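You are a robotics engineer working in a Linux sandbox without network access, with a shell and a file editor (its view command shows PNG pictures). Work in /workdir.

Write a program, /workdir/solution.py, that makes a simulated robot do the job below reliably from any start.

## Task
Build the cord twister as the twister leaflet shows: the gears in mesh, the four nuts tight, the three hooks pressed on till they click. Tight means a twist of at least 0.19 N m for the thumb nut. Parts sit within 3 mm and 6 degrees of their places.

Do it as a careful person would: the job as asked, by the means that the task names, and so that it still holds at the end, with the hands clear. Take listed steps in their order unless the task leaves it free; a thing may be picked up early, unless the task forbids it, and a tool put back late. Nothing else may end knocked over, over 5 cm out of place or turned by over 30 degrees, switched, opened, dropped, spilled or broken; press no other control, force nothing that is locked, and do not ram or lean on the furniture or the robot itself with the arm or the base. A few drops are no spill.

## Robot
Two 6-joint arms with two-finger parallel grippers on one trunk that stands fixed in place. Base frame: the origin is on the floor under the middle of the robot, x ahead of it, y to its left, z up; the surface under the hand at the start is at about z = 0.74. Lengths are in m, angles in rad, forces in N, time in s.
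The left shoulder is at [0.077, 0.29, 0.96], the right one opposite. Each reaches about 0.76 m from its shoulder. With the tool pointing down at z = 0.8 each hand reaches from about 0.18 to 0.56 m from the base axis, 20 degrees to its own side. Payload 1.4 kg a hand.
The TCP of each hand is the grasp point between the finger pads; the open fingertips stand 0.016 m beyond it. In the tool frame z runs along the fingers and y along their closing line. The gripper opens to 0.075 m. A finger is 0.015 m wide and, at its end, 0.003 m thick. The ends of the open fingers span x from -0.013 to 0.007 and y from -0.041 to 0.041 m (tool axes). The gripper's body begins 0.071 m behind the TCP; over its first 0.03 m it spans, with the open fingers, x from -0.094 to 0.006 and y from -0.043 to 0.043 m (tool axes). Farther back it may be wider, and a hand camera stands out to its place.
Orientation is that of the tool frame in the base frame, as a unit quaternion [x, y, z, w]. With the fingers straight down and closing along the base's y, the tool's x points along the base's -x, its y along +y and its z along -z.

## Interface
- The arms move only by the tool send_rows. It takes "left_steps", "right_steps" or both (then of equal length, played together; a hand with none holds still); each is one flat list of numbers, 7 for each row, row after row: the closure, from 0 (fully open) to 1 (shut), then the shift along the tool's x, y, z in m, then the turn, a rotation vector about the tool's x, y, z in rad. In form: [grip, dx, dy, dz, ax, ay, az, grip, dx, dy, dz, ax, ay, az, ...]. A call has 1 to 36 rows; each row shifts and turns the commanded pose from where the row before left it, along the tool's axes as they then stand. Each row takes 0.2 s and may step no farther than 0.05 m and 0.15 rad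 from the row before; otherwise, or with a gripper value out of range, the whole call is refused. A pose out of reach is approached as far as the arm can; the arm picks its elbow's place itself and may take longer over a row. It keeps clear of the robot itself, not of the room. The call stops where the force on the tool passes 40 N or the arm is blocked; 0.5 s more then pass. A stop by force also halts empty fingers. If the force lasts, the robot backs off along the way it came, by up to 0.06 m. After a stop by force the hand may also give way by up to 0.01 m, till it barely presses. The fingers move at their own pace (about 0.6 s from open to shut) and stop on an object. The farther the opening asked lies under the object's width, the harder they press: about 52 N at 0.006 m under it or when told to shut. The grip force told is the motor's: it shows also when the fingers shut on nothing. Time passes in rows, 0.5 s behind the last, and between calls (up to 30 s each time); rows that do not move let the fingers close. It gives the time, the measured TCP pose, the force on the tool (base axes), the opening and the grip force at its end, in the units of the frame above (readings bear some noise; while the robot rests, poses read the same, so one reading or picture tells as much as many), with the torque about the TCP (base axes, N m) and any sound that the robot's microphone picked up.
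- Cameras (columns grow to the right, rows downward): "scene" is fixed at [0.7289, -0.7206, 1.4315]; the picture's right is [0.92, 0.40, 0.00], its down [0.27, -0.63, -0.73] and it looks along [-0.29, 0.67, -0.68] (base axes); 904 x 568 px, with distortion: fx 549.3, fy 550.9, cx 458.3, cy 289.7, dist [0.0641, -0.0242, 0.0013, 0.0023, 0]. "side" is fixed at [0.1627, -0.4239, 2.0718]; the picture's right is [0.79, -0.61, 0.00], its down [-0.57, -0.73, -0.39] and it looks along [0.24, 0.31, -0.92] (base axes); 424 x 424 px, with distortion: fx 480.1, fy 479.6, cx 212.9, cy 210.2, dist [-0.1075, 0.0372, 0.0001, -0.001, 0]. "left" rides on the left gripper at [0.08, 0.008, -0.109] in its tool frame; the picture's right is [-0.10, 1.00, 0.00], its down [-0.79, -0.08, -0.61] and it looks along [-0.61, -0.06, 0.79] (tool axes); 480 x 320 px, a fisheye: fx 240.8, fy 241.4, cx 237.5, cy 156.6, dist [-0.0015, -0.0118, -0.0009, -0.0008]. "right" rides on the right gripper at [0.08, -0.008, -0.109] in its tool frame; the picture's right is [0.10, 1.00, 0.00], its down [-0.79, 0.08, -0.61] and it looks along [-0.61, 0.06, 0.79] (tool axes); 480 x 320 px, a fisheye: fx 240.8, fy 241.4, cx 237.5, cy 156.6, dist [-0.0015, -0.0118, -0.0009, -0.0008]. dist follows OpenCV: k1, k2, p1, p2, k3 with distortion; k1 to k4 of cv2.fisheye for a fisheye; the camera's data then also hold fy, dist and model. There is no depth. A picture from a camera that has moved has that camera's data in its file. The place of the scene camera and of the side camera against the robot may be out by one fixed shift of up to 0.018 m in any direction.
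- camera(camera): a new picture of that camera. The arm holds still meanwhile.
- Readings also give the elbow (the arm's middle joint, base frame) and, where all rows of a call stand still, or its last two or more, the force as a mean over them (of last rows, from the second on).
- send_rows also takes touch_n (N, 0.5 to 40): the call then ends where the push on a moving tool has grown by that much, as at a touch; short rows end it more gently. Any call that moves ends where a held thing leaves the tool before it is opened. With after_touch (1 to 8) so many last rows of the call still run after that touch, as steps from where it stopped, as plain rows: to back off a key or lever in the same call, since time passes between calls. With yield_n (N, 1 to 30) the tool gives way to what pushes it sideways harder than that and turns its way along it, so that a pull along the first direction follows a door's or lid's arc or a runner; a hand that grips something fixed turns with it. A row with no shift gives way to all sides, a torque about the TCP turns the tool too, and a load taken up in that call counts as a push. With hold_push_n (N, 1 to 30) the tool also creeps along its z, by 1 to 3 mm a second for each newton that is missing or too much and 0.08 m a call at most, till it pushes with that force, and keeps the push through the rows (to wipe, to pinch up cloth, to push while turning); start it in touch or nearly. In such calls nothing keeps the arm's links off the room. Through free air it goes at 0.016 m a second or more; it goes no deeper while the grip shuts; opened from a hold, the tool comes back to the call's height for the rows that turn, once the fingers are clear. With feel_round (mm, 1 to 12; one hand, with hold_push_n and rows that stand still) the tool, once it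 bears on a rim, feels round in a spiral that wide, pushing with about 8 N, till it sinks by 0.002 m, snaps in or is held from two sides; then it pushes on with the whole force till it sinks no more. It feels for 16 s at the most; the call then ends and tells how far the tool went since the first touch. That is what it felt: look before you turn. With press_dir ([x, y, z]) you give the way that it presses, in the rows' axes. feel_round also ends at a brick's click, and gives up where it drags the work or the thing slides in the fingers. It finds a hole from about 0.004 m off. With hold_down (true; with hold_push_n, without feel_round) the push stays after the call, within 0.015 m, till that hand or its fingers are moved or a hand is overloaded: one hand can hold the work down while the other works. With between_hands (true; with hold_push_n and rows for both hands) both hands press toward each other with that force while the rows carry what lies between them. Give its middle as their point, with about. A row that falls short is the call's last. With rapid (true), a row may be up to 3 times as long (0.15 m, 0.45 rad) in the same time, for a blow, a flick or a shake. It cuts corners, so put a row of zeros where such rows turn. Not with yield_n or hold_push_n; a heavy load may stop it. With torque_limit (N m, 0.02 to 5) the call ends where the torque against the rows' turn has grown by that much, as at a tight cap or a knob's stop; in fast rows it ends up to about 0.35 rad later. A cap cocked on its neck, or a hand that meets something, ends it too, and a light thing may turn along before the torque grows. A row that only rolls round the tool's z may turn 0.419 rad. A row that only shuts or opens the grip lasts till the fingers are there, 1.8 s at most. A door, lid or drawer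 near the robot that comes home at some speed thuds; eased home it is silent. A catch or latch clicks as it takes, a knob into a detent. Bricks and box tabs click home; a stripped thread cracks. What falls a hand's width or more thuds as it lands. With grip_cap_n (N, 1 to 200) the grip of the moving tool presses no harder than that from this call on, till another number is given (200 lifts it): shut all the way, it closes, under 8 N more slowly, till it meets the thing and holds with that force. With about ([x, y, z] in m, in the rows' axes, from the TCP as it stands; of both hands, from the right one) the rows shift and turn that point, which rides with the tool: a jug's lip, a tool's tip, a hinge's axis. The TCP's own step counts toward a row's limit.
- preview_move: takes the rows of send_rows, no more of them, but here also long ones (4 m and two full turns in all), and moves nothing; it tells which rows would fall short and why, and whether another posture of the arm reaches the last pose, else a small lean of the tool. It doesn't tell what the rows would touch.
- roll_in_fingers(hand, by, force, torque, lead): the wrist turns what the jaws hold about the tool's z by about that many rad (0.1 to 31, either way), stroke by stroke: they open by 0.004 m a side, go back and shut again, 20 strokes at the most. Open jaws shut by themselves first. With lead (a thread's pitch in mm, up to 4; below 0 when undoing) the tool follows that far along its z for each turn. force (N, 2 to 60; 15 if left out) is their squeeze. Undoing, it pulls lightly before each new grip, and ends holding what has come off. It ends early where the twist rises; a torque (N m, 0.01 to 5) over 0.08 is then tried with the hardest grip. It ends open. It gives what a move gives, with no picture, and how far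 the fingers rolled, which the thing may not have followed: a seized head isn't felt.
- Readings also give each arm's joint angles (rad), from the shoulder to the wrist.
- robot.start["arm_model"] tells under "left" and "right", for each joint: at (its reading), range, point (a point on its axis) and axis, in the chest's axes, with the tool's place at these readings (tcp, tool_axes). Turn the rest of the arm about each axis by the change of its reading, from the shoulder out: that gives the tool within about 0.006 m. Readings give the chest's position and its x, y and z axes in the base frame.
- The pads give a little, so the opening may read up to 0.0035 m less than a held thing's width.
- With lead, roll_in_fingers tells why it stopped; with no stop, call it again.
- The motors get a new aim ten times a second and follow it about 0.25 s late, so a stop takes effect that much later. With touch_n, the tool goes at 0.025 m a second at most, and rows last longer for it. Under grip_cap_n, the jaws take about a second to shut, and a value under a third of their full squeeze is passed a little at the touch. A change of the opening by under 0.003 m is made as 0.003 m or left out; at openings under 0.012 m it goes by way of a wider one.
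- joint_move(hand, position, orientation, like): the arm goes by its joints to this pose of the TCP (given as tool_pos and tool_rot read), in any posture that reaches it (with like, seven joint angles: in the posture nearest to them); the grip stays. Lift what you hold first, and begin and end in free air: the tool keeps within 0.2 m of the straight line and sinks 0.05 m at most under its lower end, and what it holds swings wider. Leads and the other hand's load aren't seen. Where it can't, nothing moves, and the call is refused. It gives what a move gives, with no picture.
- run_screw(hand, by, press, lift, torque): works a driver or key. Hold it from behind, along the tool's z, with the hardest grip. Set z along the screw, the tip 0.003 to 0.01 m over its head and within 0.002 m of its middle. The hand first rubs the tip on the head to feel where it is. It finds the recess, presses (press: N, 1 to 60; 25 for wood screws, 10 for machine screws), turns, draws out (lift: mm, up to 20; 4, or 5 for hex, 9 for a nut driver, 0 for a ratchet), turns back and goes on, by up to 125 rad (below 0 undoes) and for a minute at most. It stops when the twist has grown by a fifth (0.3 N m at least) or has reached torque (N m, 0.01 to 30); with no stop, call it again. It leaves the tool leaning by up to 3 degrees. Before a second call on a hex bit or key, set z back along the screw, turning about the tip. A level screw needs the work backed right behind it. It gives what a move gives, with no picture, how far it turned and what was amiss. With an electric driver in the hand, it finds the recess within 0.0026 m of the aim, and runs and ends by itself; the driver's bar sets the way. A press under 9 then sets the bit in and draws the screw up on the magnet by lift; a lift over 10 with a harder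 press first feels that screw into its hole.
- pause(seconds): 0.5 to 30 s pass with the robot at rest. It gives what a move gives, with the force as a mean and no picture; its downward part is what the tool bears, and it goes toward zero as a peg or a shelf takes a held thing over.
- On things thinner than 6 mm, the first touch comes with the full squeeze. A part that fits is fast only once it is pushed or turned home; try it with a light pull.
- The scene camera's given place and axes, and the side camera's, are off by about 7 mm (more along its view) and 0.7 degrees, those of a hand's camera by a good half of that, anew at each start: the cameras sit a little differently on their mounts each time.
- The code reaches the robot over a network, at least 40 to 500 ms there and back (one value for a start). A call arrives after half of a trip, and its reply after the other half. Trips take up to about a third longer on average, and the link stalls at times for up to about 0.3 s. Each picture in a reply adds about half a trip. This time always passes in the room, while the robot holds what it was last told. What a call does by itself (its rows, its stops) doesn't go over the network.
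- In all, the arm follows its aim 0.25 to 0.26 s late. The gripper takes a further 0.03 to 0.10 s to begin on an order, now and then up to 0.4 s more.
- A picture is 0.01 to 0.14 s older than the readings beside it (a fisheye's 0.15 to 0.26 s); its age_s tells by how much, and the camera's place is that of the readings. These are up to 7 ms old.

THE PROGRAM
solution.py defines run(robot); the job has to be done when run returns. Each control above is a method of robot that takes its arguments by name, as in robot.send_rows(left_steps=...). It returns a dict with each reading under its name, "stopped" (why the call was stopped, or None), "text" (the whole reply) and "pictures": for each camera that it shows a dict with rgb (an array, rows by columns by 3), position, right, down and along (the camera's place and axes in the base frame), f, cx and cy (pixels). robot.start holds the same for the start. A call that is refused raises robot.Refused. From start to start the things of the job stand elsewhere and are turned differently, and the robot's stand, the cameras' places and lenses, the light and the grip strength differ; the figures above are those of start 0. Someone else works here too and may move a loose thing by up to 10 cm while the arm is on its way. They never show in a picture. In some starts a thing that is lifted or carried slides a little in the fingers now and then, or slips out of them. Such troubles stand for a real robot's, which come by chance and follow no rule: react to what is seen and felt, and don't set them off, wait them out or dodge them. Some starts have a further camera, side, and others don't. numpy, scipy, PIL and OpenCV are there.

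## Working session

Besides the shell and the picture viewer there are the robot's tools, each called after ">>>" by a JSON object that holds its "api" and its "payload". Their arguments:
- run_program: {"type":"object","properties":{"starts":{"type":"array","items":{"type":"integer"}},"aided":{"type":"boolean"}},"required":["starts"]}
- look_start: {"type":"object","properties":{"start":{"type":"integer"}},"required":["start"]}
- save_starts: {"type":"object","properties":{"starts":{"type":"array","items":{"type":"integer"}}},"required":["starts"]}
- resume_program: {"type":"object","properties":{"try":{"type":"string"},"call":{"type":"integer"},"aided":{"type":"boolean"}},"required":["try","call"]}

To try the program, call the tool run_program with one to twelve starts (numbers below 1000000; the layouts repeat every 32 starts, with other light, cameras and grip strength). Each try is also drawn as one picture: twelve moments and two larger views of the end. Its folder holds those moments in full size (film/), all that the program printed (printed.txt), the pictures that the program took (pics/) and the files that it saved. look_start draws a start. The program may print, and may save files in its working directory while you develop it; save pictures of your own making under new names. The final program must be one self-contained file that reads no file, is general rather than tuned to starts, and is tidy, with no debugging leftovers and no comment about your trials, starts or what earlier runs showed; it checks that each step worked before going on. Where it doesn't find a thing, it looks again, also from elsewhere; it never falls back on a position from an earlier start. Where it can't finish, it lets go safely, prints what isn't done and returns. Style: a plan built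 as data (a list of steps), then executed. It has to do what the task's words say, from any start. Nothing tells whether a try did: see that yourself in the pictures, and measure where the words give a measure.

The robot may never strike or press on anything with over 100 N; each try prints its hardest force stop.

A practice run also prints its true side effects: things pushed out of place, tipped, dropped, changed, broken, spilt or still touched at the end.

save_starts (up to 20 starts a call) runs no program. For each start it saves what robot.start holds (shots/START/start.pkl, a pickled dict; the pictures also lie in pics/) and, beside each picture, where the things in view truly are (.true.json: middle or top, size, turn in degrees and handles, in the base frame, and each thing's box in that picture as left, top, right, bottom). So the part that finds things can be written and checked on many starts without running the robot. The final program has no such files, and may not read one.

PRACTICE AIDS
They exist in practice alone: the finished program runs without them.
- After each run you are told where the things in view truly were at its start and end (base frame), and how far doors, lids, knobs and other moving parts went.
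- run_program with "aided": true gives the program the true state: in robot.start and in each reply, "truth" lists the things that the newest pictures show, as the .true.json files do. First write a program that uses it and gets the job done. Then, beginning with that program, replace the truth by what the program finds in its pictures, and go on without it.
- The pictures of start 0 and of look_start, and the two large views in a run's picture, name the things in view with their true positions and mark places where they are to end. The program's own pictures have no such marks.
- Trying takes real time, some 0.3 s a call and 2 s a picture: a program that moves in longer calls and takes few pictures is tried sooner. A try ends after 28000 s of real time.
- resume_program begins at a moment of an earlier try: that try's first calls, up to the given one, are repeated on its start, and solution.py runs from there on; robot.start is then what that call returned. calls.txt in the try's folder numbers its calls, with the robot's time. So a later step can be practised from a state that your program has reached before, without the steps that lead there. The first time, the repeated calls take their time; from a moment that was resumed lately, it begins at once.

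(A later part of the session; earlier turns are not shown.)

>>> {"api": "run_program", "payload": {"starts": [144,145,146,147,148,149,150,151,152,153,154,155]}}

```text
start 144: the program ran to its end; ended at 1939 s after 978 calls; force stops 0; side effects: none; picture: runs/047_start144/film.png
truly, at the start (base frame, m): drive gear middle [0.542, 0.418, 0.783], turned 140.0 degrees; small gear middle [0.465, 0.34, 0.8], turned -90.0 degrees; small gear middle [0.405, 0.34, 0.8], turned -90.0 degrees; small gear middle [0.345, 0.34, 0.8], turned -90.0 degrees; spacer middle [0.399, 0.291, 0.766], turned -178.0 degrees; spacer middle [0.275, 0.059, 0.758], turned -73.0 degrees; spacer middle [0.295, -0.079, 0.766], turned -68.0 degrees; spacer middle [0.428, -0.13, 0.766], turned 104.0 degrees; gear cover middle [0.522, -0.057, 0.775], turned -90.0 degrees; thumb nut middle [0.448, 0.05, 0.755], turned -66.0 degrees; thumb nut middle [0.291, -0.002, 0.755], turned -173.0 degrees; thumb nut middle [0.609, -0.048, 0.755], turned 114.0 degrees; thumb nut middle [0.352, -0.168, 0.748], turned -150.0 degrees; strand hook middle [0.447, 0.511, 0.748], turned 99.0 degrees; strand hook middle [0.393, 0.411, 0.756], turned 21.0 degrees; strand hook middle [0.539, 0.552, 0.749], turned -102.0 degrees
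truly, at the end (base frame, m): drive gear middle [0.49, 0.166, 0.791], turned 125.0 degrees; small gear middle [0.53, 0.165, 0.805], turned -45.0 degrees; small gear middle [0.47, 0.201, 0.805], turned -116.0 degrees; small gear middle [0.469, 0.131, 0.805], turned -126.0 degrees; spacer middle [0.548, 0.223, 0.796], turned 171.0 degrees; spacer middle [0.433, 0.224, 0.796], turned -33.0 degrees; spacer middle [0.431, 0.108, 0.796], turned -39.0 degrees; spacer middle [0.546, 0.107, 0.796], turned 112.0 degrees; gear cover middle [0.489, 0.166, 0.825], turned -91.0 degrees; thumb nut middle [0.548, 0.223, 0.825], turned -156.0 degrees; thumb nut middle [0.432, 0.224, 0.825], turned -154.0 degrees; thumb nut middle [0.547, 0.107, 0.825], turned 105.0 degrees; thumb nut middle [0.431, 0.108, 0.825], turned -123.0 degrees; strand hook middle [0.47, 0.201, 0.842], turned 71.0 degrees; strand hook middle [0.531, 0.165, 0.842], turned -7.0 degrees; strand hook middle [0.469, 0.13, 0.842], turned -66.0 degrees
The cord twister is built.

start 145: the program ran to its end; ended at 2388 s after 1142 calls; force stops 0; side effects: none; picture: runs/047_start145/film.png
truly, at the start (base frame, m): drive gear middle [0.639, 0.321, 0.783], turned -108.0 degrees; small gear middle [0.515, 0.19, 0.8], turned -90.0 degrees; small gear middle [0.455, 0.19, 0.8], turned -90.0 degrees; small gear middle [0.395, 0.19, 0.8], turned -90.0 degrees; spacer middle [0.647, -0.081, 0.766], turned -99.0 degrees; spacer middle [0.448, 0.148, 0.766], turned -32.0 degrees; spacer middle [0.357, -0.381, 0.758], turned -134.0 degrees; spacer middle [0.38, -0.289, 0.766], turned -30.0 degrees; gear cover middle [0.572, -0.207, 0.775], turned -90.0 degrees; thumb nut middle [0.369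, 0.075, 0.755], turned 175.0 degrees; thumb nut middle [0.366, 0.135, 0.755], turned 144.0 degrees; thumb nut middle [0.426, -0.358, 0.747], turned -130.0 degrees; thumb nut middle [0.516, -0.294, 0.755], turned 19.0 degrees; strand hook middle [0.496, 0.141, 0.756], turned -39.0 degrees; strand hook middle [0.337, 0.266, 0.75], turned 85.0 degrees; strand hook middle [0.704, 0.222, 0.749], turned 6.0 degrees
truly, at the end (base frame, m): drive gear middle [0.54, 0.015, 0.791], turned -108.0 degrees; small gear middle [0.58, 0.015, 0.805], turned -106.0 degrees; small gear middle [0.519, 0.051, 0.805], turned -114.0 degrees; small gear middle [0.519, -0.02, 0.805], turned -96.0 degrees; spacer middle [0.598, 0.073, 0.796], turned -99.0 degrees; spacer middle [0.596, -0.044, 0.796], turned -82.0 degrees; spacer middle [0.481, -0.043, 0.796], turned -94.0 degrees; spacer middle [0.482, 0.074, 0.796], turned 10.0 degrees; gear cover middle [0.539, 0.015, 0.825], turned -90.0 degrees; thumb nut middle [0.598, 0.073, 0.825], turned 150.0 degrees; thumb nut middle [0.482, 0.074, 0.825], turned 110.0 degrees; thumb nut middle [0.481, -0.042, 0.825], turned -14.0 degrees; thumb nut middle [0.597, -0.043, 0.825], turned 15.0 degrees; strand hook middle [0.58, 0.014, 0.842], turned -78.0 degrees; strand hook middle [0.519, 0.051, 0.842], turned 128.0 degrees; strand hook middle [0.519, -0.019, 0.842], turned 100.0 degrees
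set nut 4 on: the right hand did not get to its place: stopped in row 4 (right hand): the held thing left the tool; the commanded pose is now the measured one
The cord twister is built.

start 146: the program ran to its end; ended at 1840 s after 1012 calls; force stops 0; side effects: none; picture: runs/047_start146/film.png
truly, at the start (base frame, m): drive gear middle [0.575, 0.241, 0.771], turned -49.0 degrees; small gear middle [0.465, 0.19, 0.8], turned -90.0 degrees; small gear middle [0.405, 0.19, 0.8], turned -90.0 degrees; small gear middle [0.345, 0.19, 0.8], turned -90.0 degrees; spacer middle [0.386, 0.14, 0.766], turned -140.0 degrees; spacer middle [0.272, -0.126, 0.758], turned 71.0 degrees; spacer middle [0.353, -0.233, 0.766], turned -176.0 degrees; spacer middle [0.34, -0.324, 0.758], turned 87.0 degrees; gear cover middle [0.522, -0.207, 0.775], turned -90.0 degrees; thumb nut middle [0.375, -0.09, 0.755], turned -64.0 degrees; thumb nut middle [0.613, -0.05, 0.755], turned 132.0 degrees; thumb nut middle [0.304, -0.228, 0.755], turned -94.0 degrees; thumb nut middle [0.462, -0.317, 0.751], turned -36.0 degrees; strand hook middle [0.324, 0.024, 0.756], turned -104.0 degrees; strand hook middle [0.566, 0.151, 0.756], turned -40.0 degrees; strand hook middle [0.332, 0.132, 0.756], turned 172.0 degrees
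truly, at the end (base frame, m): drive gear middle [0.489, 0.014, 0.791], turned -140.0 degrees; small gear middle [0.529, 0.014, 0.805], turned -110.0 degrees; small gear middle [0.468, 0.048, 0.805], turned 0.0 degrees; small gear middle [0.469, -0.021, 0.805], turned -100.0 degrees; spacer middle [0.546, 0.073, 0.796], turned -140.0 degrees; spacer middle [0.43, 0.071, 0.796], turned 101.0 degrees; spacer middle [0.548, -0.043, 0.796], turned -156.0 degrees; spacer middle [0.432, -0.045, 0.796], turned 127.0 degrees; gear cover middle [0.489, 0.013, 0.825], turned -89.0 degrees; thumb nut middle [0.548, -0.043, 0.825], turned -113.0 degrees; thumb nut middle [0.546, 0.073, 0.825], turned 60.0 degrees; thumb nut middle [0.43, 0.071, 0.825], turned -94.0 degrees; thumb nut middle [0.432, -0.045, 0.825], turned 40.0 degrees; strand hook middle [0.47, -0.022, 0.842], turned -65.0 degrees; strand hook middle [0.469, 0.049, 0.842], turned 13.0 degrees; strand hook middle [0.529, 0.014, 0.842], turned -100.0 degrees
The cord twister is built.

start 147: the program ran to its end; ended at 2306 s after 1251 calls; force stops 0; side effects: none; picture: runs/047_start147/film.png
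truly, at the start (base frame, m): drive gear middle [0.72, 0.399, 0.775], turned -68.0 degrees; small gear middle [0.565, 0.29, 0.8], turned -90.0 degrees; small gear middle [0.505, 0.29, 0.8], turned -90.0 degrees; small gear middle [0.445, 0.29, 0.8], turned -90.0 degrees; spacer middle [0.361, -0.019, 0.748], turned -86.0 degrees; spacer middle [0.374, -0.055, 0.758], turned -111.0 degrees; spacer middle [0.51, -0.141, 0.766], turned 76.0 degrees; spacer middle [0.461, -0.194, 0.766], turned -78.0 degrees; gear cover middle [0.622, -0.107, 0.775], turned -90.0 degrees; thumb nut middle [0.422, 0.075, 0.755], turned -2.0 degrees; thumb nut middle [0.478, -0.009, 0.755], turned -173.0 degrees; thumb nut middle [0.501, -0.098, 0.755], turned -96.0 degrees; thumb nut middle [0.453, -0.241, 0.747], turned 152.0 degrees; strand hook middle [0.379, 0.212, 0.756], turned 84.0 degrees; strand hook middle [0.711, 0.141, 0.756], turned -115.0 degrees; strand hook middle [0.367, 0.429, 0.761], turned -8.0 degrees
truly, at the end (base frame, m): drive gear middle [0.593, 0.114, 0.791], turned -141.0 degrees; small gear middle [0.633, 0.115, 0.805], turned -108.0 degrees; small gear middle [0.572, 0.15, 0.805], turned -124.0 degrees; small gear middle [0.573, 0.08, 0.805], turned -100.0 degrees; spacer middle [0.65, 0.057, 0.796], turned 15.0 degrees; spacer middle [0.534, 0.172, 0.796], turned -71.0 degrees; spacer middle [0.65, 0.173, 0.796], turned 108.0 degrees; spacer middle [0.534, 0.056, 0.796], turned -61.0 degrees; gear cover middle [0.593, 0.115, 0.825], turned -90.0 degrees; thumb nut middle [0.65, 0.173, 0.825], turned -26.0 degrees; thumb nut middle [0.651, 0.057, 0.825], turned 154.0 degrees; thumb nut middle [0.534, 0.172, 0.825], turned -101.0 degrees; thumb nut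 middle [0.535, 0.056, 0.825], turned 137.0 degrees; strand hook middle [0.573, 0.15, 0.842], turned 45.0 degrees; strand hook middle [0.572, 0.079, 0.842], turned -138.0 degrees; strand hook middle [0.634, 0.115, 0.842], turned -23.0 degrees
The cord twister is built.

start 148: the program ran to its end; ended at 2143 s after 1037 calls; force stops 0; side effects: none; picture: runs/047_start148/film.png
truly, at the start (base frame, m): drive gear middle [0.389, 0.175, 0.783], turned -74.0 degrees; small gear middle [0.515, 0.24, 0.8], turned -90.0 degrees; small gear middle [0.455, 0.24, 0.8], turned -90.0 degrees; small gear middle [0.395, 0.24, 0.8], turned -90.0 degrees; spacer middle [0.364, -0.034, 0.766], turned 28.0 degrees; spacer middle [0.407, -0.006, 0.766], turned -171.0 degrees; spacer middle [0.585, -0.322, 0.758], turned -124.0 degrees; spacer middle [0.333, -0.271, 0.758], turned -98.0 degrees; gear cover middle [0.572, -0.157, 0.775], turned -90.0 degrees; thumb nut middle [0.567, -0.056, 0.755], turned 168.0 degrees; thumb nut middle [0.361, -0.119, 0.755], turned -152.0 degrees; thumb nut middle [0.479, -0.228, 0.755], turned 174.0 degrees; thumb nut middle [0.434, -0.299, 0.747], turned 82.0 degrees; strand hook middle [0.319, 0.097, 0.75], turned -119.0 degrees; strand hook middle [0.461, 0.403, 0.749], turned -135.0 degrees; strand hook middle [0.528, 0.292, 0.756], turned -139.0 degrees
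truly, at the end (base frame, m): drive gear middle [0.541, 0.065, 0.791], turned -60.0 degrees; small gear middle [0.581, 0.065, 0.805], turned -95.0 degrees; small gear middle [0.521, 0.101, 0.805], turned -16.0 degrees; small gear middle [0.52, 0.031, 0.805], turned -115.0 degrees; spacer middle [0.598, 0.007, 0.796], turned 39.0 degrees; spacer middle [0.598, 0.123, 0.796], turned -150.0 degrees; spacer middle [0.482, 0.007, 0.796], turned -83.0 degrees; spacer middle [0.483, 0.124, 0.796], turned -98.0 degrees; gear cover middle [0.541, 0.066, 0.825], turned -90.0 degrees; thumb nut middle [0.599, 0.123, 0.825], turned 103.0 degrees; thumb nut middle [0.483, 0.123, 0.825], turned -176.0 degrees; thumb nut middle [0.598, 0.007, 0.825], turned 147.0 degrees; thumb nut middle [0.482, 0.007, 0.825], turned 89.0 degrees; strand hook middle [0.521, 0.101, 0.842], turned 55.0 degrees; strand hook middle [0.52, 0.031, 0.842], turned 102.0 degrees; strand hook middle [0.581, 0.065, 0.842], turned -81.0 degrees
press hook 1 on: the hook is not where it was
press hook 2 on: the hook is not where it was
The cord twister is built.

start 149: the program ran to its end; ended at 2387 s after 1221 calls; force stops 0; side effects: none; picture: runs/047_start149/film.png
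truly, at the start (base frame, m): drive gear middle [0.412, 0.215, 0.783], turned 71.0 degrees; small gear middle [0.565, 0.29, 0.8], turned -90.0 degrees; small gear middle [0.505, 0.29, 0.8], turned -90.0 degrees; small gear middle [0.445, 0.29, 0.8], turned -90.0 degrees; spacer middle [0.367, 0.154, 0.748], turned -90.0 degrees; spacer middle [0.423, 0.046, 0.766], turned -32.0 degrees; spacer middle [0.367, -0.103, 0.748], turned -92.0 degrees; spacer middle [0.407, -0.161, 0.766], turned 47.0 degrees; gear cover middle [0.622, -0.107, 0.775], turned -90.0 degrees; thumb nut middle [0.714, 0.12, 0.755], turned -24.0 degrees; thumb nut middle [0.373, 0.107, 0.752], turned 62.0 degrees; thumb nut middle [0.623, -0.282, 0.747], turned 83.0 degrees; thumb nut middle [0.571, -0.223, 0.747], turned -37.0 degrees; strand hook middle [0.703, 0.356, 0.756], turned -153.0 degrees; strand hook middle [0.583, 0.223, 0.756], turned 11.0 degrees; strand hook middle [0.38, 0.276, 0.756], turned 54.0 degrees
truly, at the end (base frame, m): drive gear middle [0.59, 0.115, 0.791], turned 82.0 degrees; small gear middle [0.63, 0.115, 0.805], turned -123.0 degrees; small gear middle [0.571, 0.15, 0.805], turned -102.0 degrees; small gear middle [0.57, 0.08, 0.805], turned -111.0 degrees; spacer middle [0.648, 0.056, 0.796], turned -118.0 degrees; spacer middle [0.649, 0.172, 0.796], turned -2.0 degrees; spacer middle [0.533, 0.172, 0.796], turned 79.0 degrees; spacer middle [0.533, 0.057, 0.796], turned 68.0 degrees; gear cover middle [0.59, 0.115, 0.825], turned -90.0 degrees; thumb nut middle [0.532, 0.057, 0.825], turned -93.0 degrees; thumb nut middle [0.649, 0.172, 0.825], turned -67.0 degrees; thumb nut middle [0.533, 0.173, 0.825], turned 77.0 degrees; thumb nut middle [0.648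, 0.056, 0.825], turned 102.0 degrees; strand hook middle [0.57, 0.15, 0.842], turned 101.0 degrees; strand hook middle [0.63, 0.114, 0.842], turned -97.0 degrees; strand hook middle [0.57, 0.08, 0.842], turned 36.0 degrees
truly, parts that move: glasses case lid turns from 0 (shut) to 100 (open) degrees: -0 at the start, -0 to -0 on the way, -0 at the end
set nut 1 on: the left hand did not get to its place: stopped in row 9 (left hand): the held thing left the tool; the commanded pose is now the measured one
The cord twister is built.

start 150: the program ran to its end; ended at 2263 s after 1061 calls; force stops 0; side effects: none; picture: runs/047_start150/film.png
truly, at the start (base frame, m): drive gear middle [0.314, 0.286, 0.783], turned 40.0 degrees; small gear middle [0.465, 0.19, 0.8], turned -90.0 degrees; small gear middle [0.405, 0.19, 0.8], turned -90.0 degrees; small gear middle [0.345, 0.19, 0.8], turned -90.0 degrees; spacer middle [0.521, -0.103, 0.766], turned -166.0 degrees; spacer middle [0.581, -0.101, 0.766], turned 158.0 degrees; spacer middle [0.566, -0.381, 0.758], turned -47.0 degrees; spacer middle [0.427, -0.288, 0.766], turned -177.0 degrees; gear cover middle [0.522, -0.207, 0.775], turned -90.0 degrees; thumb nut middle [0.408, -0.115, 0.755], turned 23.0 degrees; thumb nut middle [0.322, -0.083, 0.755], turned -56.0 degrees; thumb nut middle [0.297, -0.338, 0.747], turned -134.0 degrees; thumb nut middle [0.38, -0.214, 0.755], turned -3.0 degrees; strand hook middle [0.576, 0.25, 0.756], turned 62.0 degrees; strand hook middle [0.402, 0.284, 0.756], turned 57.0 degrees; strand hook middle [0.519, 0.224, 0.756], turned 94.0 degrees
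truly, at the end (base frame, m): drive gear middle [0.489, 0.014, 0.791], turned 35.0 degrees; small gear middle [0.53, 0.014, 0.805], turned -105.0 degrees; small gear middle [0.469, 0.049, 0.805], turned -25.0 degrees; small gear middle [0.469, -0.021, 0.805], turned -95.0 degrees; spacer middle [0.548, 0.072, 0.796], turned -147.0 degrees; spacer middle [0.547, -0.044, 0.796], turned 168.0 degrees; spacer middle [0.431, -0.044, 0.796], turned -6.0 degrees; spacer middle [0.432, 0.073, 0.796], turned -138.0 degrees; gear cover middle [0.489, 0.013, 0.825], turned -90.0 degrees; thumb nut middle [0.548, 0.072, 0.825], turned 13.0 degrees; thumb nut middle [0.547, -0.044, 0.825], turned -101.0 degrees; thumb nut middle [0.431, -0.044, 0.825], turned 174.0 degrees; thumb nut middle [0.432, 0.072, 0.825], turned -15.0 degrees; strand hook middle [0.47, 0.049, 0.842], turned 63.0 degrees; strand hook middle [0.469, -0.021, 0.842], turned 31.0 degrees; strand hook middle [0.53, 0.014, 0.842], turned 14.0 degrees
The cord twister is built.

start 151: the program ran to its end; ended at 1947 s after 1076 calls; force stops 0; side effects: none; picture: runs/047_start151/film.png
truly, at the start (base frame, m): drive gear middle [0.636, 0.264, 0.768], turned 114.0 degrees; small gear middle [0.465, 0.29, 0.8], turned -90.0 degrees; small gear middle [0.405, 0.29, 0.8], turned -90.0 degrees; small gear middle [0.345, 0.29, 0.8], turned -90.0 degrees; spacer middle [0.293, -0.055, 0.766], turned -153.0 degrees; spacer middle [0.623, 0.143, 0.758], turned -122.0 degrees; spacer middle [0.442, -0.273, 0.758], turned -48.0 degrees; spacer middle [0.383, -0.109, 0.766], turned 56.0 degrees; gear cover middle [0.522, -0.107, 0.775], turned -90.0 degrees; thumb nut middle [0.298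, -0.008, 0.755], turned -45.0 degrees; thumb nut middle [0.408, -0.038, 0.755], turned 150.0 degrees; thumb nut middle [0.522, -0.201, 0.755], turned 105.0 degrees; thumb nut middle [0.568, -0.195, 0.755], turned -174.0 degrees; strand hook middle [0.509, 0.336, 0.756], turned -4.0 degrees; strand hook middle [0.291, 0.325, 0.756], turned 47.0 degrees; strand hook middle [0.537, 0.427, 0.756], turned 38.0 degrees
truly, at the end (base frame, m): drive gear middle [0.489, 0.115, 0.791], turned -18.0 degrees; small gear middle [0.53, 0.114, 0.805], turned 160.0 degrees; small gear middle [0.469, 0.15, 0.805], turned -119.0 degrees; small gear middle [0.469, 0.08, 0.805], turned -64.0 degrees; spacer middle [0.431, 0.174, 0.796], turned -114.0 degrees; spacer middle [0.548, 0.172, 0.796], turned -113.0 degrees; spacer middle [0.43, 0.057, 0.796], turned -8.0 degrees; spacer middle [0.546, 0.057, 0.796], turned 75.0 degrees; gear cover middle [0.49, 0.115, 0.825], turned -91.0 degrees; thumb nut middle [0.432, 0.173, 0.825], turned -55.0 degrees; thumb nut middle [0.548, 0.172, 0.825], turned 149.0 degrees; thumb nut middle [0.43, 0.057, 0.825], turned 83.0 degrees; thumb nut middle [0.546, 0.056, 0.825], turned -175.0 degrees; strand hook middle [0.53, 0.114, 0.842], turned -83.0 degrees; strand hook middle [0.469, 0.08, 0.842], turned 12.0 degrees; strand hook middle [0.47, 0.15, 0.842], turned 18.0 degrees
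set the drive gear in: the drive gear is not between the fingers
set nut 3 on: the thumb nut is not where it was
The cord twister is built.

start 152: the program ran to its end; ended at 2607 s after 1443 calls; force stops 0; side effects: none; picture: runs/047_start152/film.png
truly, at the start (base frame, m): drive gear middle [0.453, 0.345, 0.783], turned -42.0 degrees; small gear middle [0.565, 0.24, 0.8], turned -90.0 degrees; small gear middle [0.505, 0.24, 0.8], turned -90.0 degrees; small gear middle [0.445, 0.24, 0.8], turned -90.0 degrees; spacer middle [0.39, 0.094, 0.766], turned -139.0 degrees; spacer middle [0.386, -0.01, 0.766], turned -77.0 degrees; spacer middle [0.482, -0.144, 0.766], turned 31.0 degrees; spacer middle [0.491, -0.309, 0.758], turned 19.0 degrees; gear cover middle [0.622, -0.157, 0.775], turned -90.0 degrees; thumb nut middle [0.373, -0.076, 0.752], turned -85.0 degrees; thumb nut middle [0.432, -0.124, 0.755], turned -90.0 degrees; thumb nut middle [0.445, -0.299, 0.747], turned -11.0 degrees; thumb nut middle [0.613, -0.268, 0.75], turned -121.0 degrees; strand hook middle [0.712, 0.28, 0.756], turned -107.0 degrees; strand hook middle [0.717, 0.104, 0.75], turned -53.0 degrees; strand hook middle [0.384, 0.188, 0.75], turned 91.0 degrees
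truly, at the end (base frame, m): drive gear middle [0.59, 0.065, 0.791], turned -56.0 degrees; small gear middle [0.631, 0.064, 0.805], turned -103.0 degrees; small gear middle [0.57, 0.1, 0.805], turned -114.0 degrees; small gear middle [0.57, 0.03, 0.805], turned -126.0 degrees; spacer middle [0.65, 0.122, 0.796], turned -130.0 degrees; spacer middle [0.533, 0.124, 0.796], turned -57.0 degrees; spacer middle [0.647, 0.006, 0.796], turned 39.0 degrees; spacer middle [0.532, 0.007, 0.796], turned 51.0 degrees; gear cover middle [0.589, 0.065, 0.825], turned -91.0 degrees; thumb nut middle [0.533, 0.123, 0.825], turned 178.0 degrees; thumb nut middle [0.649, 0.122, 0.825], turned -96.0 degrees; thumb nut middle [0.532, 0.007, 0.825], turned -26.0 degrees; thumb nut middle [0.648, 0.006, 0.825], turned -32.0 degrees; strand hook middle [0.571, 0.1, 0.842], turned 18.0 degrees; strand hook middle [0.57, 0.03, 0.842], turned 39.0 degrees; strand hook middle [0.631, 0.064, 0.842], turned -33.0 degrees
press hook 1 on: the hook is not where it was
The cord twister is built.

start 153: the program ran to its end; ended at 2225 s after 1085 calls; force stops 0; side effects: none; picture: runs/047_start153/film.png
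truly, at the start (base frame, m): drive gear middle [0.421, 0.32, 0.783], turned -151.0 degrees; small gear middle [0.515, 0.24, 0.8], turned -90.0 degrees; small gear middle [0.455, 0.24, 0.8], turned -90.0 degrees; small gear middle [0.395, 0.24, 0.8], turned -90.0 degrees; spacer middle [0.654, 0.106, 0.766], turned 71.0 degrees; spacer middle [0.336, -0.045, 0.766], turned 85.0 degrees; spacer middle [0.599, -0.289, 0.758], turned 135.0 degrees; spacer middle [0.455, -0.315, 0.758], turned -116.0 degrees; gear cover middle [0.572, -0.157, 0.775], turned -90.0 degrees; thumb nut middle [0.343, 0.01, 0.755], turned -107.0 degrees; thumb nut middle [0.327, -0.083, 0.748], turned -23.0 degrees; thumb nut middle [0.352, -0.202, 0.755], turned 125.0 degrees; thumb nut middle [0.446, -0.204, 0.755], turned -39.0 degrees; strand hook middle [0.571, 0.334, 0.756], turned 100.0 degrees; strand hook middle [0.733, 0.329, 0.749], turned -150.0 degrees; strand hook middle [0.315, 0.196, 0.749], turned -91.0 degrees
truly, at the end (base frame, m): drive gear middle [0.54, 0.064, 0.791], turned -152.0 degrees; small gear middle [0.581, 0.064, 0.805], turned -92.0 degrees; small gear middle [0.52, 0.099, 0.805], turned -11.0 degrees; small gear middle [0.52, 0.029, 0.805], turned -112.0 degrees; spacer middle [0.599, 0.122, 0.796], turned 62.0 degrees; spacer middle [0.599, 0.006, 0.796], turned 104.0 degrees; spacer middle [0.483, 0.122, 0.796], turned 175.0 degrees; spacer middle [0.482, 0.006, 0.796], turned -86.0 degrees; gear cover middle [0.541, 0.063, 0.825], turned -90.0 degrees; thumb nut middle [0.598, 0.122, 0.825], turned -118.0 degrees; thumb nut middle [0.482, 0.122, 0.825], turned -82.0 degrees; thumb nut middle [0.482, 0.006, 0.825], turned 105.0 degrees; thumb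 nut middle [0.598, 0.006, 0.825], turned -69.0 degrees; strand hook middle [0.521, 0.029, 0.842], turned 61.0 degrees; strand hook middle [0.58, 0.064, 0.842], turned -128.0 degrees; strand hook middle [0.52, 0.099, 0.842], turned 92.0 degrees
The cord twister is built.

start 154: the program ran to its end; ended at 2533 s after 1341 calls; force stops 0; side effects: none; picture: runs/047_start154/film.png
truly, at the start (base frame, m): drive gear middle [0.423, 0.074, 0.775], turned -144.0 degrees; small gear middle [0.615, 0.29, 0.8], turned -90.0 degrees; small gear middle [0.555, 0.29, 0.8], turned -90.0 degrees; small gear middle [0.495, 0.29, 0.8], turned -90.0 degrees; spacer middle [0.588, 0.005, 0.766], turned 126.0 degrees; spacer middle [0.461, 0.143, 0.766], turned -163.0 degrees; spacer middle [0.537, -0.183, 0.766], turned 91.0 degrees; spacer middle [0.441, -0.089, 0.766], turned -87.0 degrees; gear cover middle [0.672, -0.107, 0.775], turned -90.0 degrees; thumb nut middle [0.452, 0.005, 0.755], turned 86.0 degrees; thumb nut middle [0.488, -0.043, 0.755], turned -19.0 degrees; thumb nut middle [0.483, -0.261, 0.747], turned 107.0 degrees; thumb nut middle [0.607, -0.192, 0.755], turned 108.0 degrees; strand hook middle [0.436, 0.277, 0.756], turned 106.0 degrees; strand hook middle [0.582, 0.251, 0.757], turned 145.0 degrees; strand hook middle [0.457, 0.221, 0.756], turned -152.0 degrees
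truly, at the end (base frame, m): drive gear middle [0.643, 0.115, 0.791], turned -112.0 degrees; small gear middle [0.683, 0.116, 0.805], turned -98.0 degrees; small gear middle [0.622, 0.15, 0.805], turned -109.0 degrees; small gear middle [0.623, 0.08, 0.805], turned -117.0 degrees; spacer middle [0.7, 0.174, 0.796], turned 137.0 degrees; spacer middle [0.7, 0.058, 0.796], turned -163.0 degrees; spacer middle [0.585, 0.057, 0.796], turned 112.0 degrees; spacer middle [0.583, 0.173, 0.796], turned -55.0 degrees; gear cover middle [0.643, 0.115, 0.825], turned -89.0 degrees; thumb nut middle [0.7, 0.174, 0.825], turned 80.0 degrees; thumb nut middle [0.701, 0.058, 0.825], turned -80.0 degrees; thumb nut middle [0.585, 0.057, 0.825], turned 121.0 degrees; thumb nut middle [0.584, 0.173, 0.825], turned 104.0 degrees; strand hook middle [0.622, 0.08, 0.842], turned -146.0 degrees; strand hook middle [0.622, 0.15, 0.842], turned 115.0 degrees; strand hook middle [0.683, 0.116, 0.842], turned 4.0 degrees
set nut 4 on: the thumb nut does not go into its place
The cord twister is built.

start 155: the program ran to its end; ended at 4025 s after 1851 calls; force stops 1, the hardest at 42 N; side effects: none; picture: runs/047_start155/film.png
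truly, at the start (base frame, m): drive gear middle [0.377, 0.158, 0.775], turned 0.0 degrees; small gear middle [0.565, 0.19, 0.8], turned -90.0 degrees; small gear middle [0.505, 0.19, 0.8], turned -90.0 degrees; small gear middle [0.445, 0.19, 0.8], turned -90.0 degrees; spacer middle [0.736, -0.047, 0.748], turned -93.0 degrees; spacer middle [0.437, -0.1, 0.766], turned 2.0 degrees; spacer middle [0.583, -0.378, 0.758], turned 105.0 degrees; spacer middle [0.433, -0.373, 0.758], turned 49.0 degrees; gear cover middle [0.622, -0.207, 0.775], turned -90.0 degrees; thumb nut middle [0.392, -0.12, 0.755], turned 150.0 degrees; thumb nut middle [0.376, -0.048, 0.748], turned 70.0 degrees; thumb nut middle [0.714, -0.213, 0.755], turned 45.0 degrees; thumb nut middle [0.532, -0.38, 0.747], turned 174.0 degrees; strand hook middle [0.702, 0.201, 0.756], turned -175.0 degrees; strand hook middle [0.714, 0.063, 0.759], turned 140.0 degrees; strand hook middle [0.433, 0.263, 0.756], turned -126.0 degrees
truly, at the end (base frame, m): drive gear middle [0.591, 0.014, 0.791], turned 20.0 degrees; small gear middle [0.632, 0.013, 0.805], turned -109.0 degrees; small gear middle [0.571, 0.048, 0.805], turned -120.0 degrees; small gear middle [0.571, -0.021, 0.805], turned -99.0 degrees; spacer middle [0.533, -0.044, 0.796], turned -139.0 degrees; spacer middle [0.649, 0.072, 0.796], turned 32.0 degrees; spacer middle [0.648, -0.045, 0.796], turned 156.0 degrees; spacer middle [0.533, 0.072, 0.796], turned 98.0 degrees; gear cover middle [0.592, 0.013, 0.825], turned -90.0 degrees; thumb nut middle [0.649, 0.071, 0.825], turned 160.0 degrees; thumb nut middle [0.533, 0.072, 0.825], turned 79.0 degrees; thumb nut middle [0.649, -0.045, 0.825], turned -17.0 degrees; thumb nut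 middle [0.533, -0.044, 0.825], turned 164.0 degrees; strand hook middle [0.632, 0.013, 0.842], turned -82.0 degrees; strand hook middle [0.571, -0.021, 0.842], turned 33.0 degrees; strand hook middle [0.572, 0.048, 0.842], turned -3.0 degrees
tighten nut 4: the right hand was stopped: stopped in row 1 (right hand): the force on the tool passed its limit at 42 N (the readings are from after the stop); the commanded pose is now the measured one
The cord twister is built.
```

```bash
cd /workdir; md5sum solution.py bak/solution_046.py; cmp solution.py runs/047_start155/solution.py && echo "same as tried"; python -m py_compile solution.py && echo compiles; python dev/chk.py; echo "-- file access / aids / leftovers:"; grep -n -E "open\(|pickle|truth|imwrite|imread|np\.load|np\.save|exec\(|TODO|debug" solution.py; echo "-- prints:"; grep -n "print(" solution.py; echo "-- tries with a slip message:"; grep -l "left the tool" runs/046_*/printed.txt runs/047_*/printed.txt; echo "-- tries with any retry:"; for f in runs/046_*/printed.txt runs/047_*/printed.txt; do n=$(grep -v -c "The cord twister is built" $f); [ $n -gt 0 ] && echo $f $n; done; echo "-- built:"; grep -l "The cord twister is built" runs/046_*/printed.txt runs/047_*/printed.txt | wc -l
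```

```text
ff1467f5fb79add95a633f54e4f997e1  solution.py
ff1467f5fb79add95a633f54e4f997e1  bak/solution_046.py
same as tried
compiles
undefined {}
unused []
self.x undefined set()
attrs unused set()
long [] lines 2625
-- file access / aids / leftovers:
-- prints:
2614:            print(f"{name}: {trouble}")
2630:    print("Not done: " + ", ".join(step[0] for step in plan) if plan else "The cord twister is built.")
-- tries with a slip message:
runs/046_start133/printed.txt
runs/046_start138/printed.txt
runs/046_start139/printed.txt
runs/046_start140/printed.txt
runs/047_start145/printed.txt
runs/047_start149/printed.txt
-- tries with any retry:
runs/046_start133/printed.txt 3
runs/046_start136/printed.txt 3
runs/046_start138/printed.txt 5
runs/046_start139/printed.txt 1
runs/046_start140/printed.txt 3
runs/047_start145/printed.txt 1
runs/047_start148/printed.txt 2
runs/047_start149/printed.txt 1
runs/047_start151/printed.txt 2
runs/047_start152/printed.txt 1
runs/047_start154/printed.txt 1
runs/047_start155/printed.txt 1
-- built:
23
```

View /workdir/runs/047_start155/film.png

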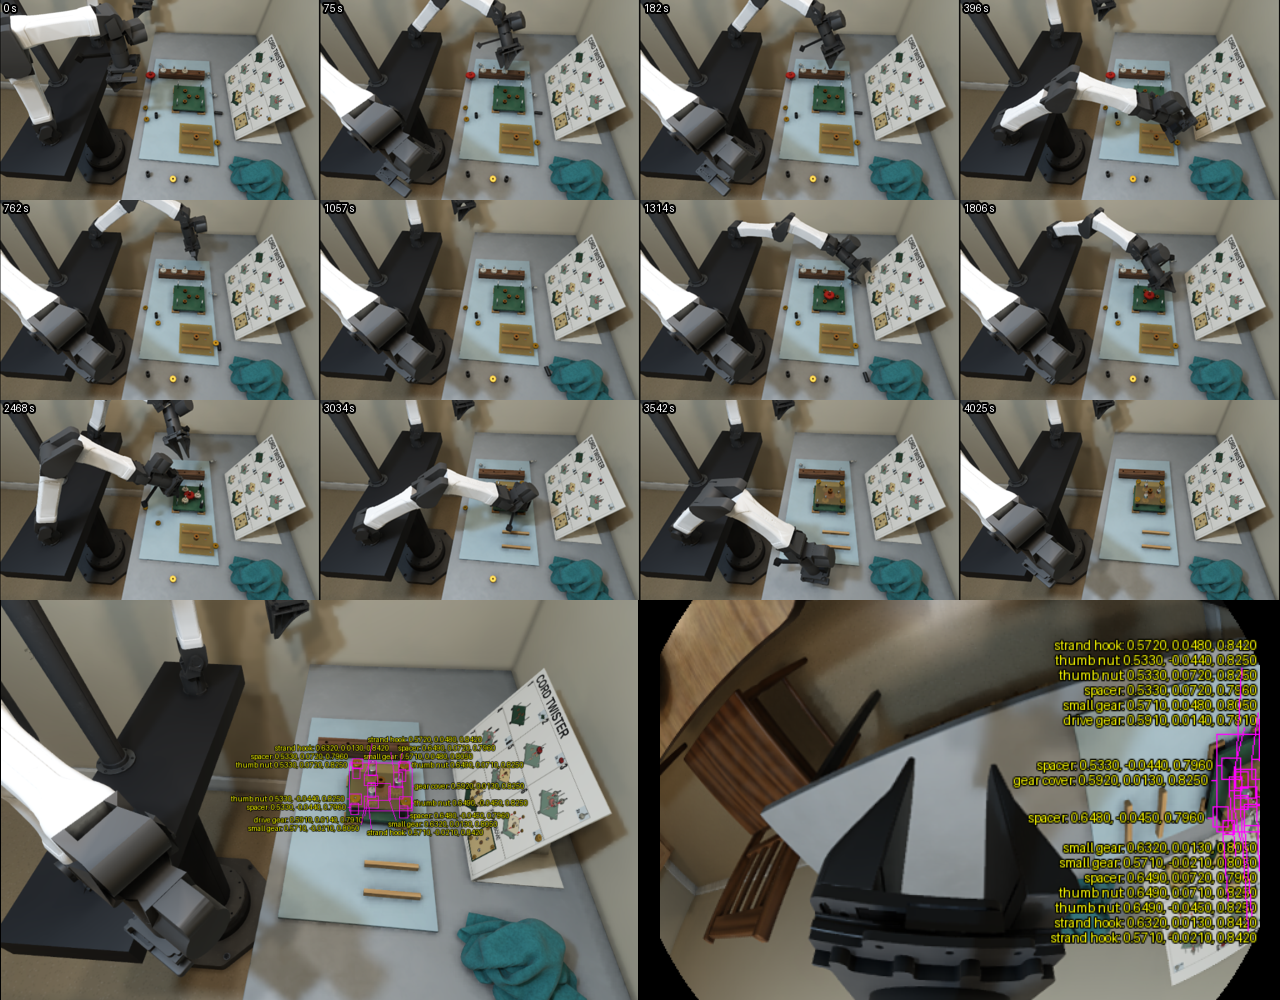

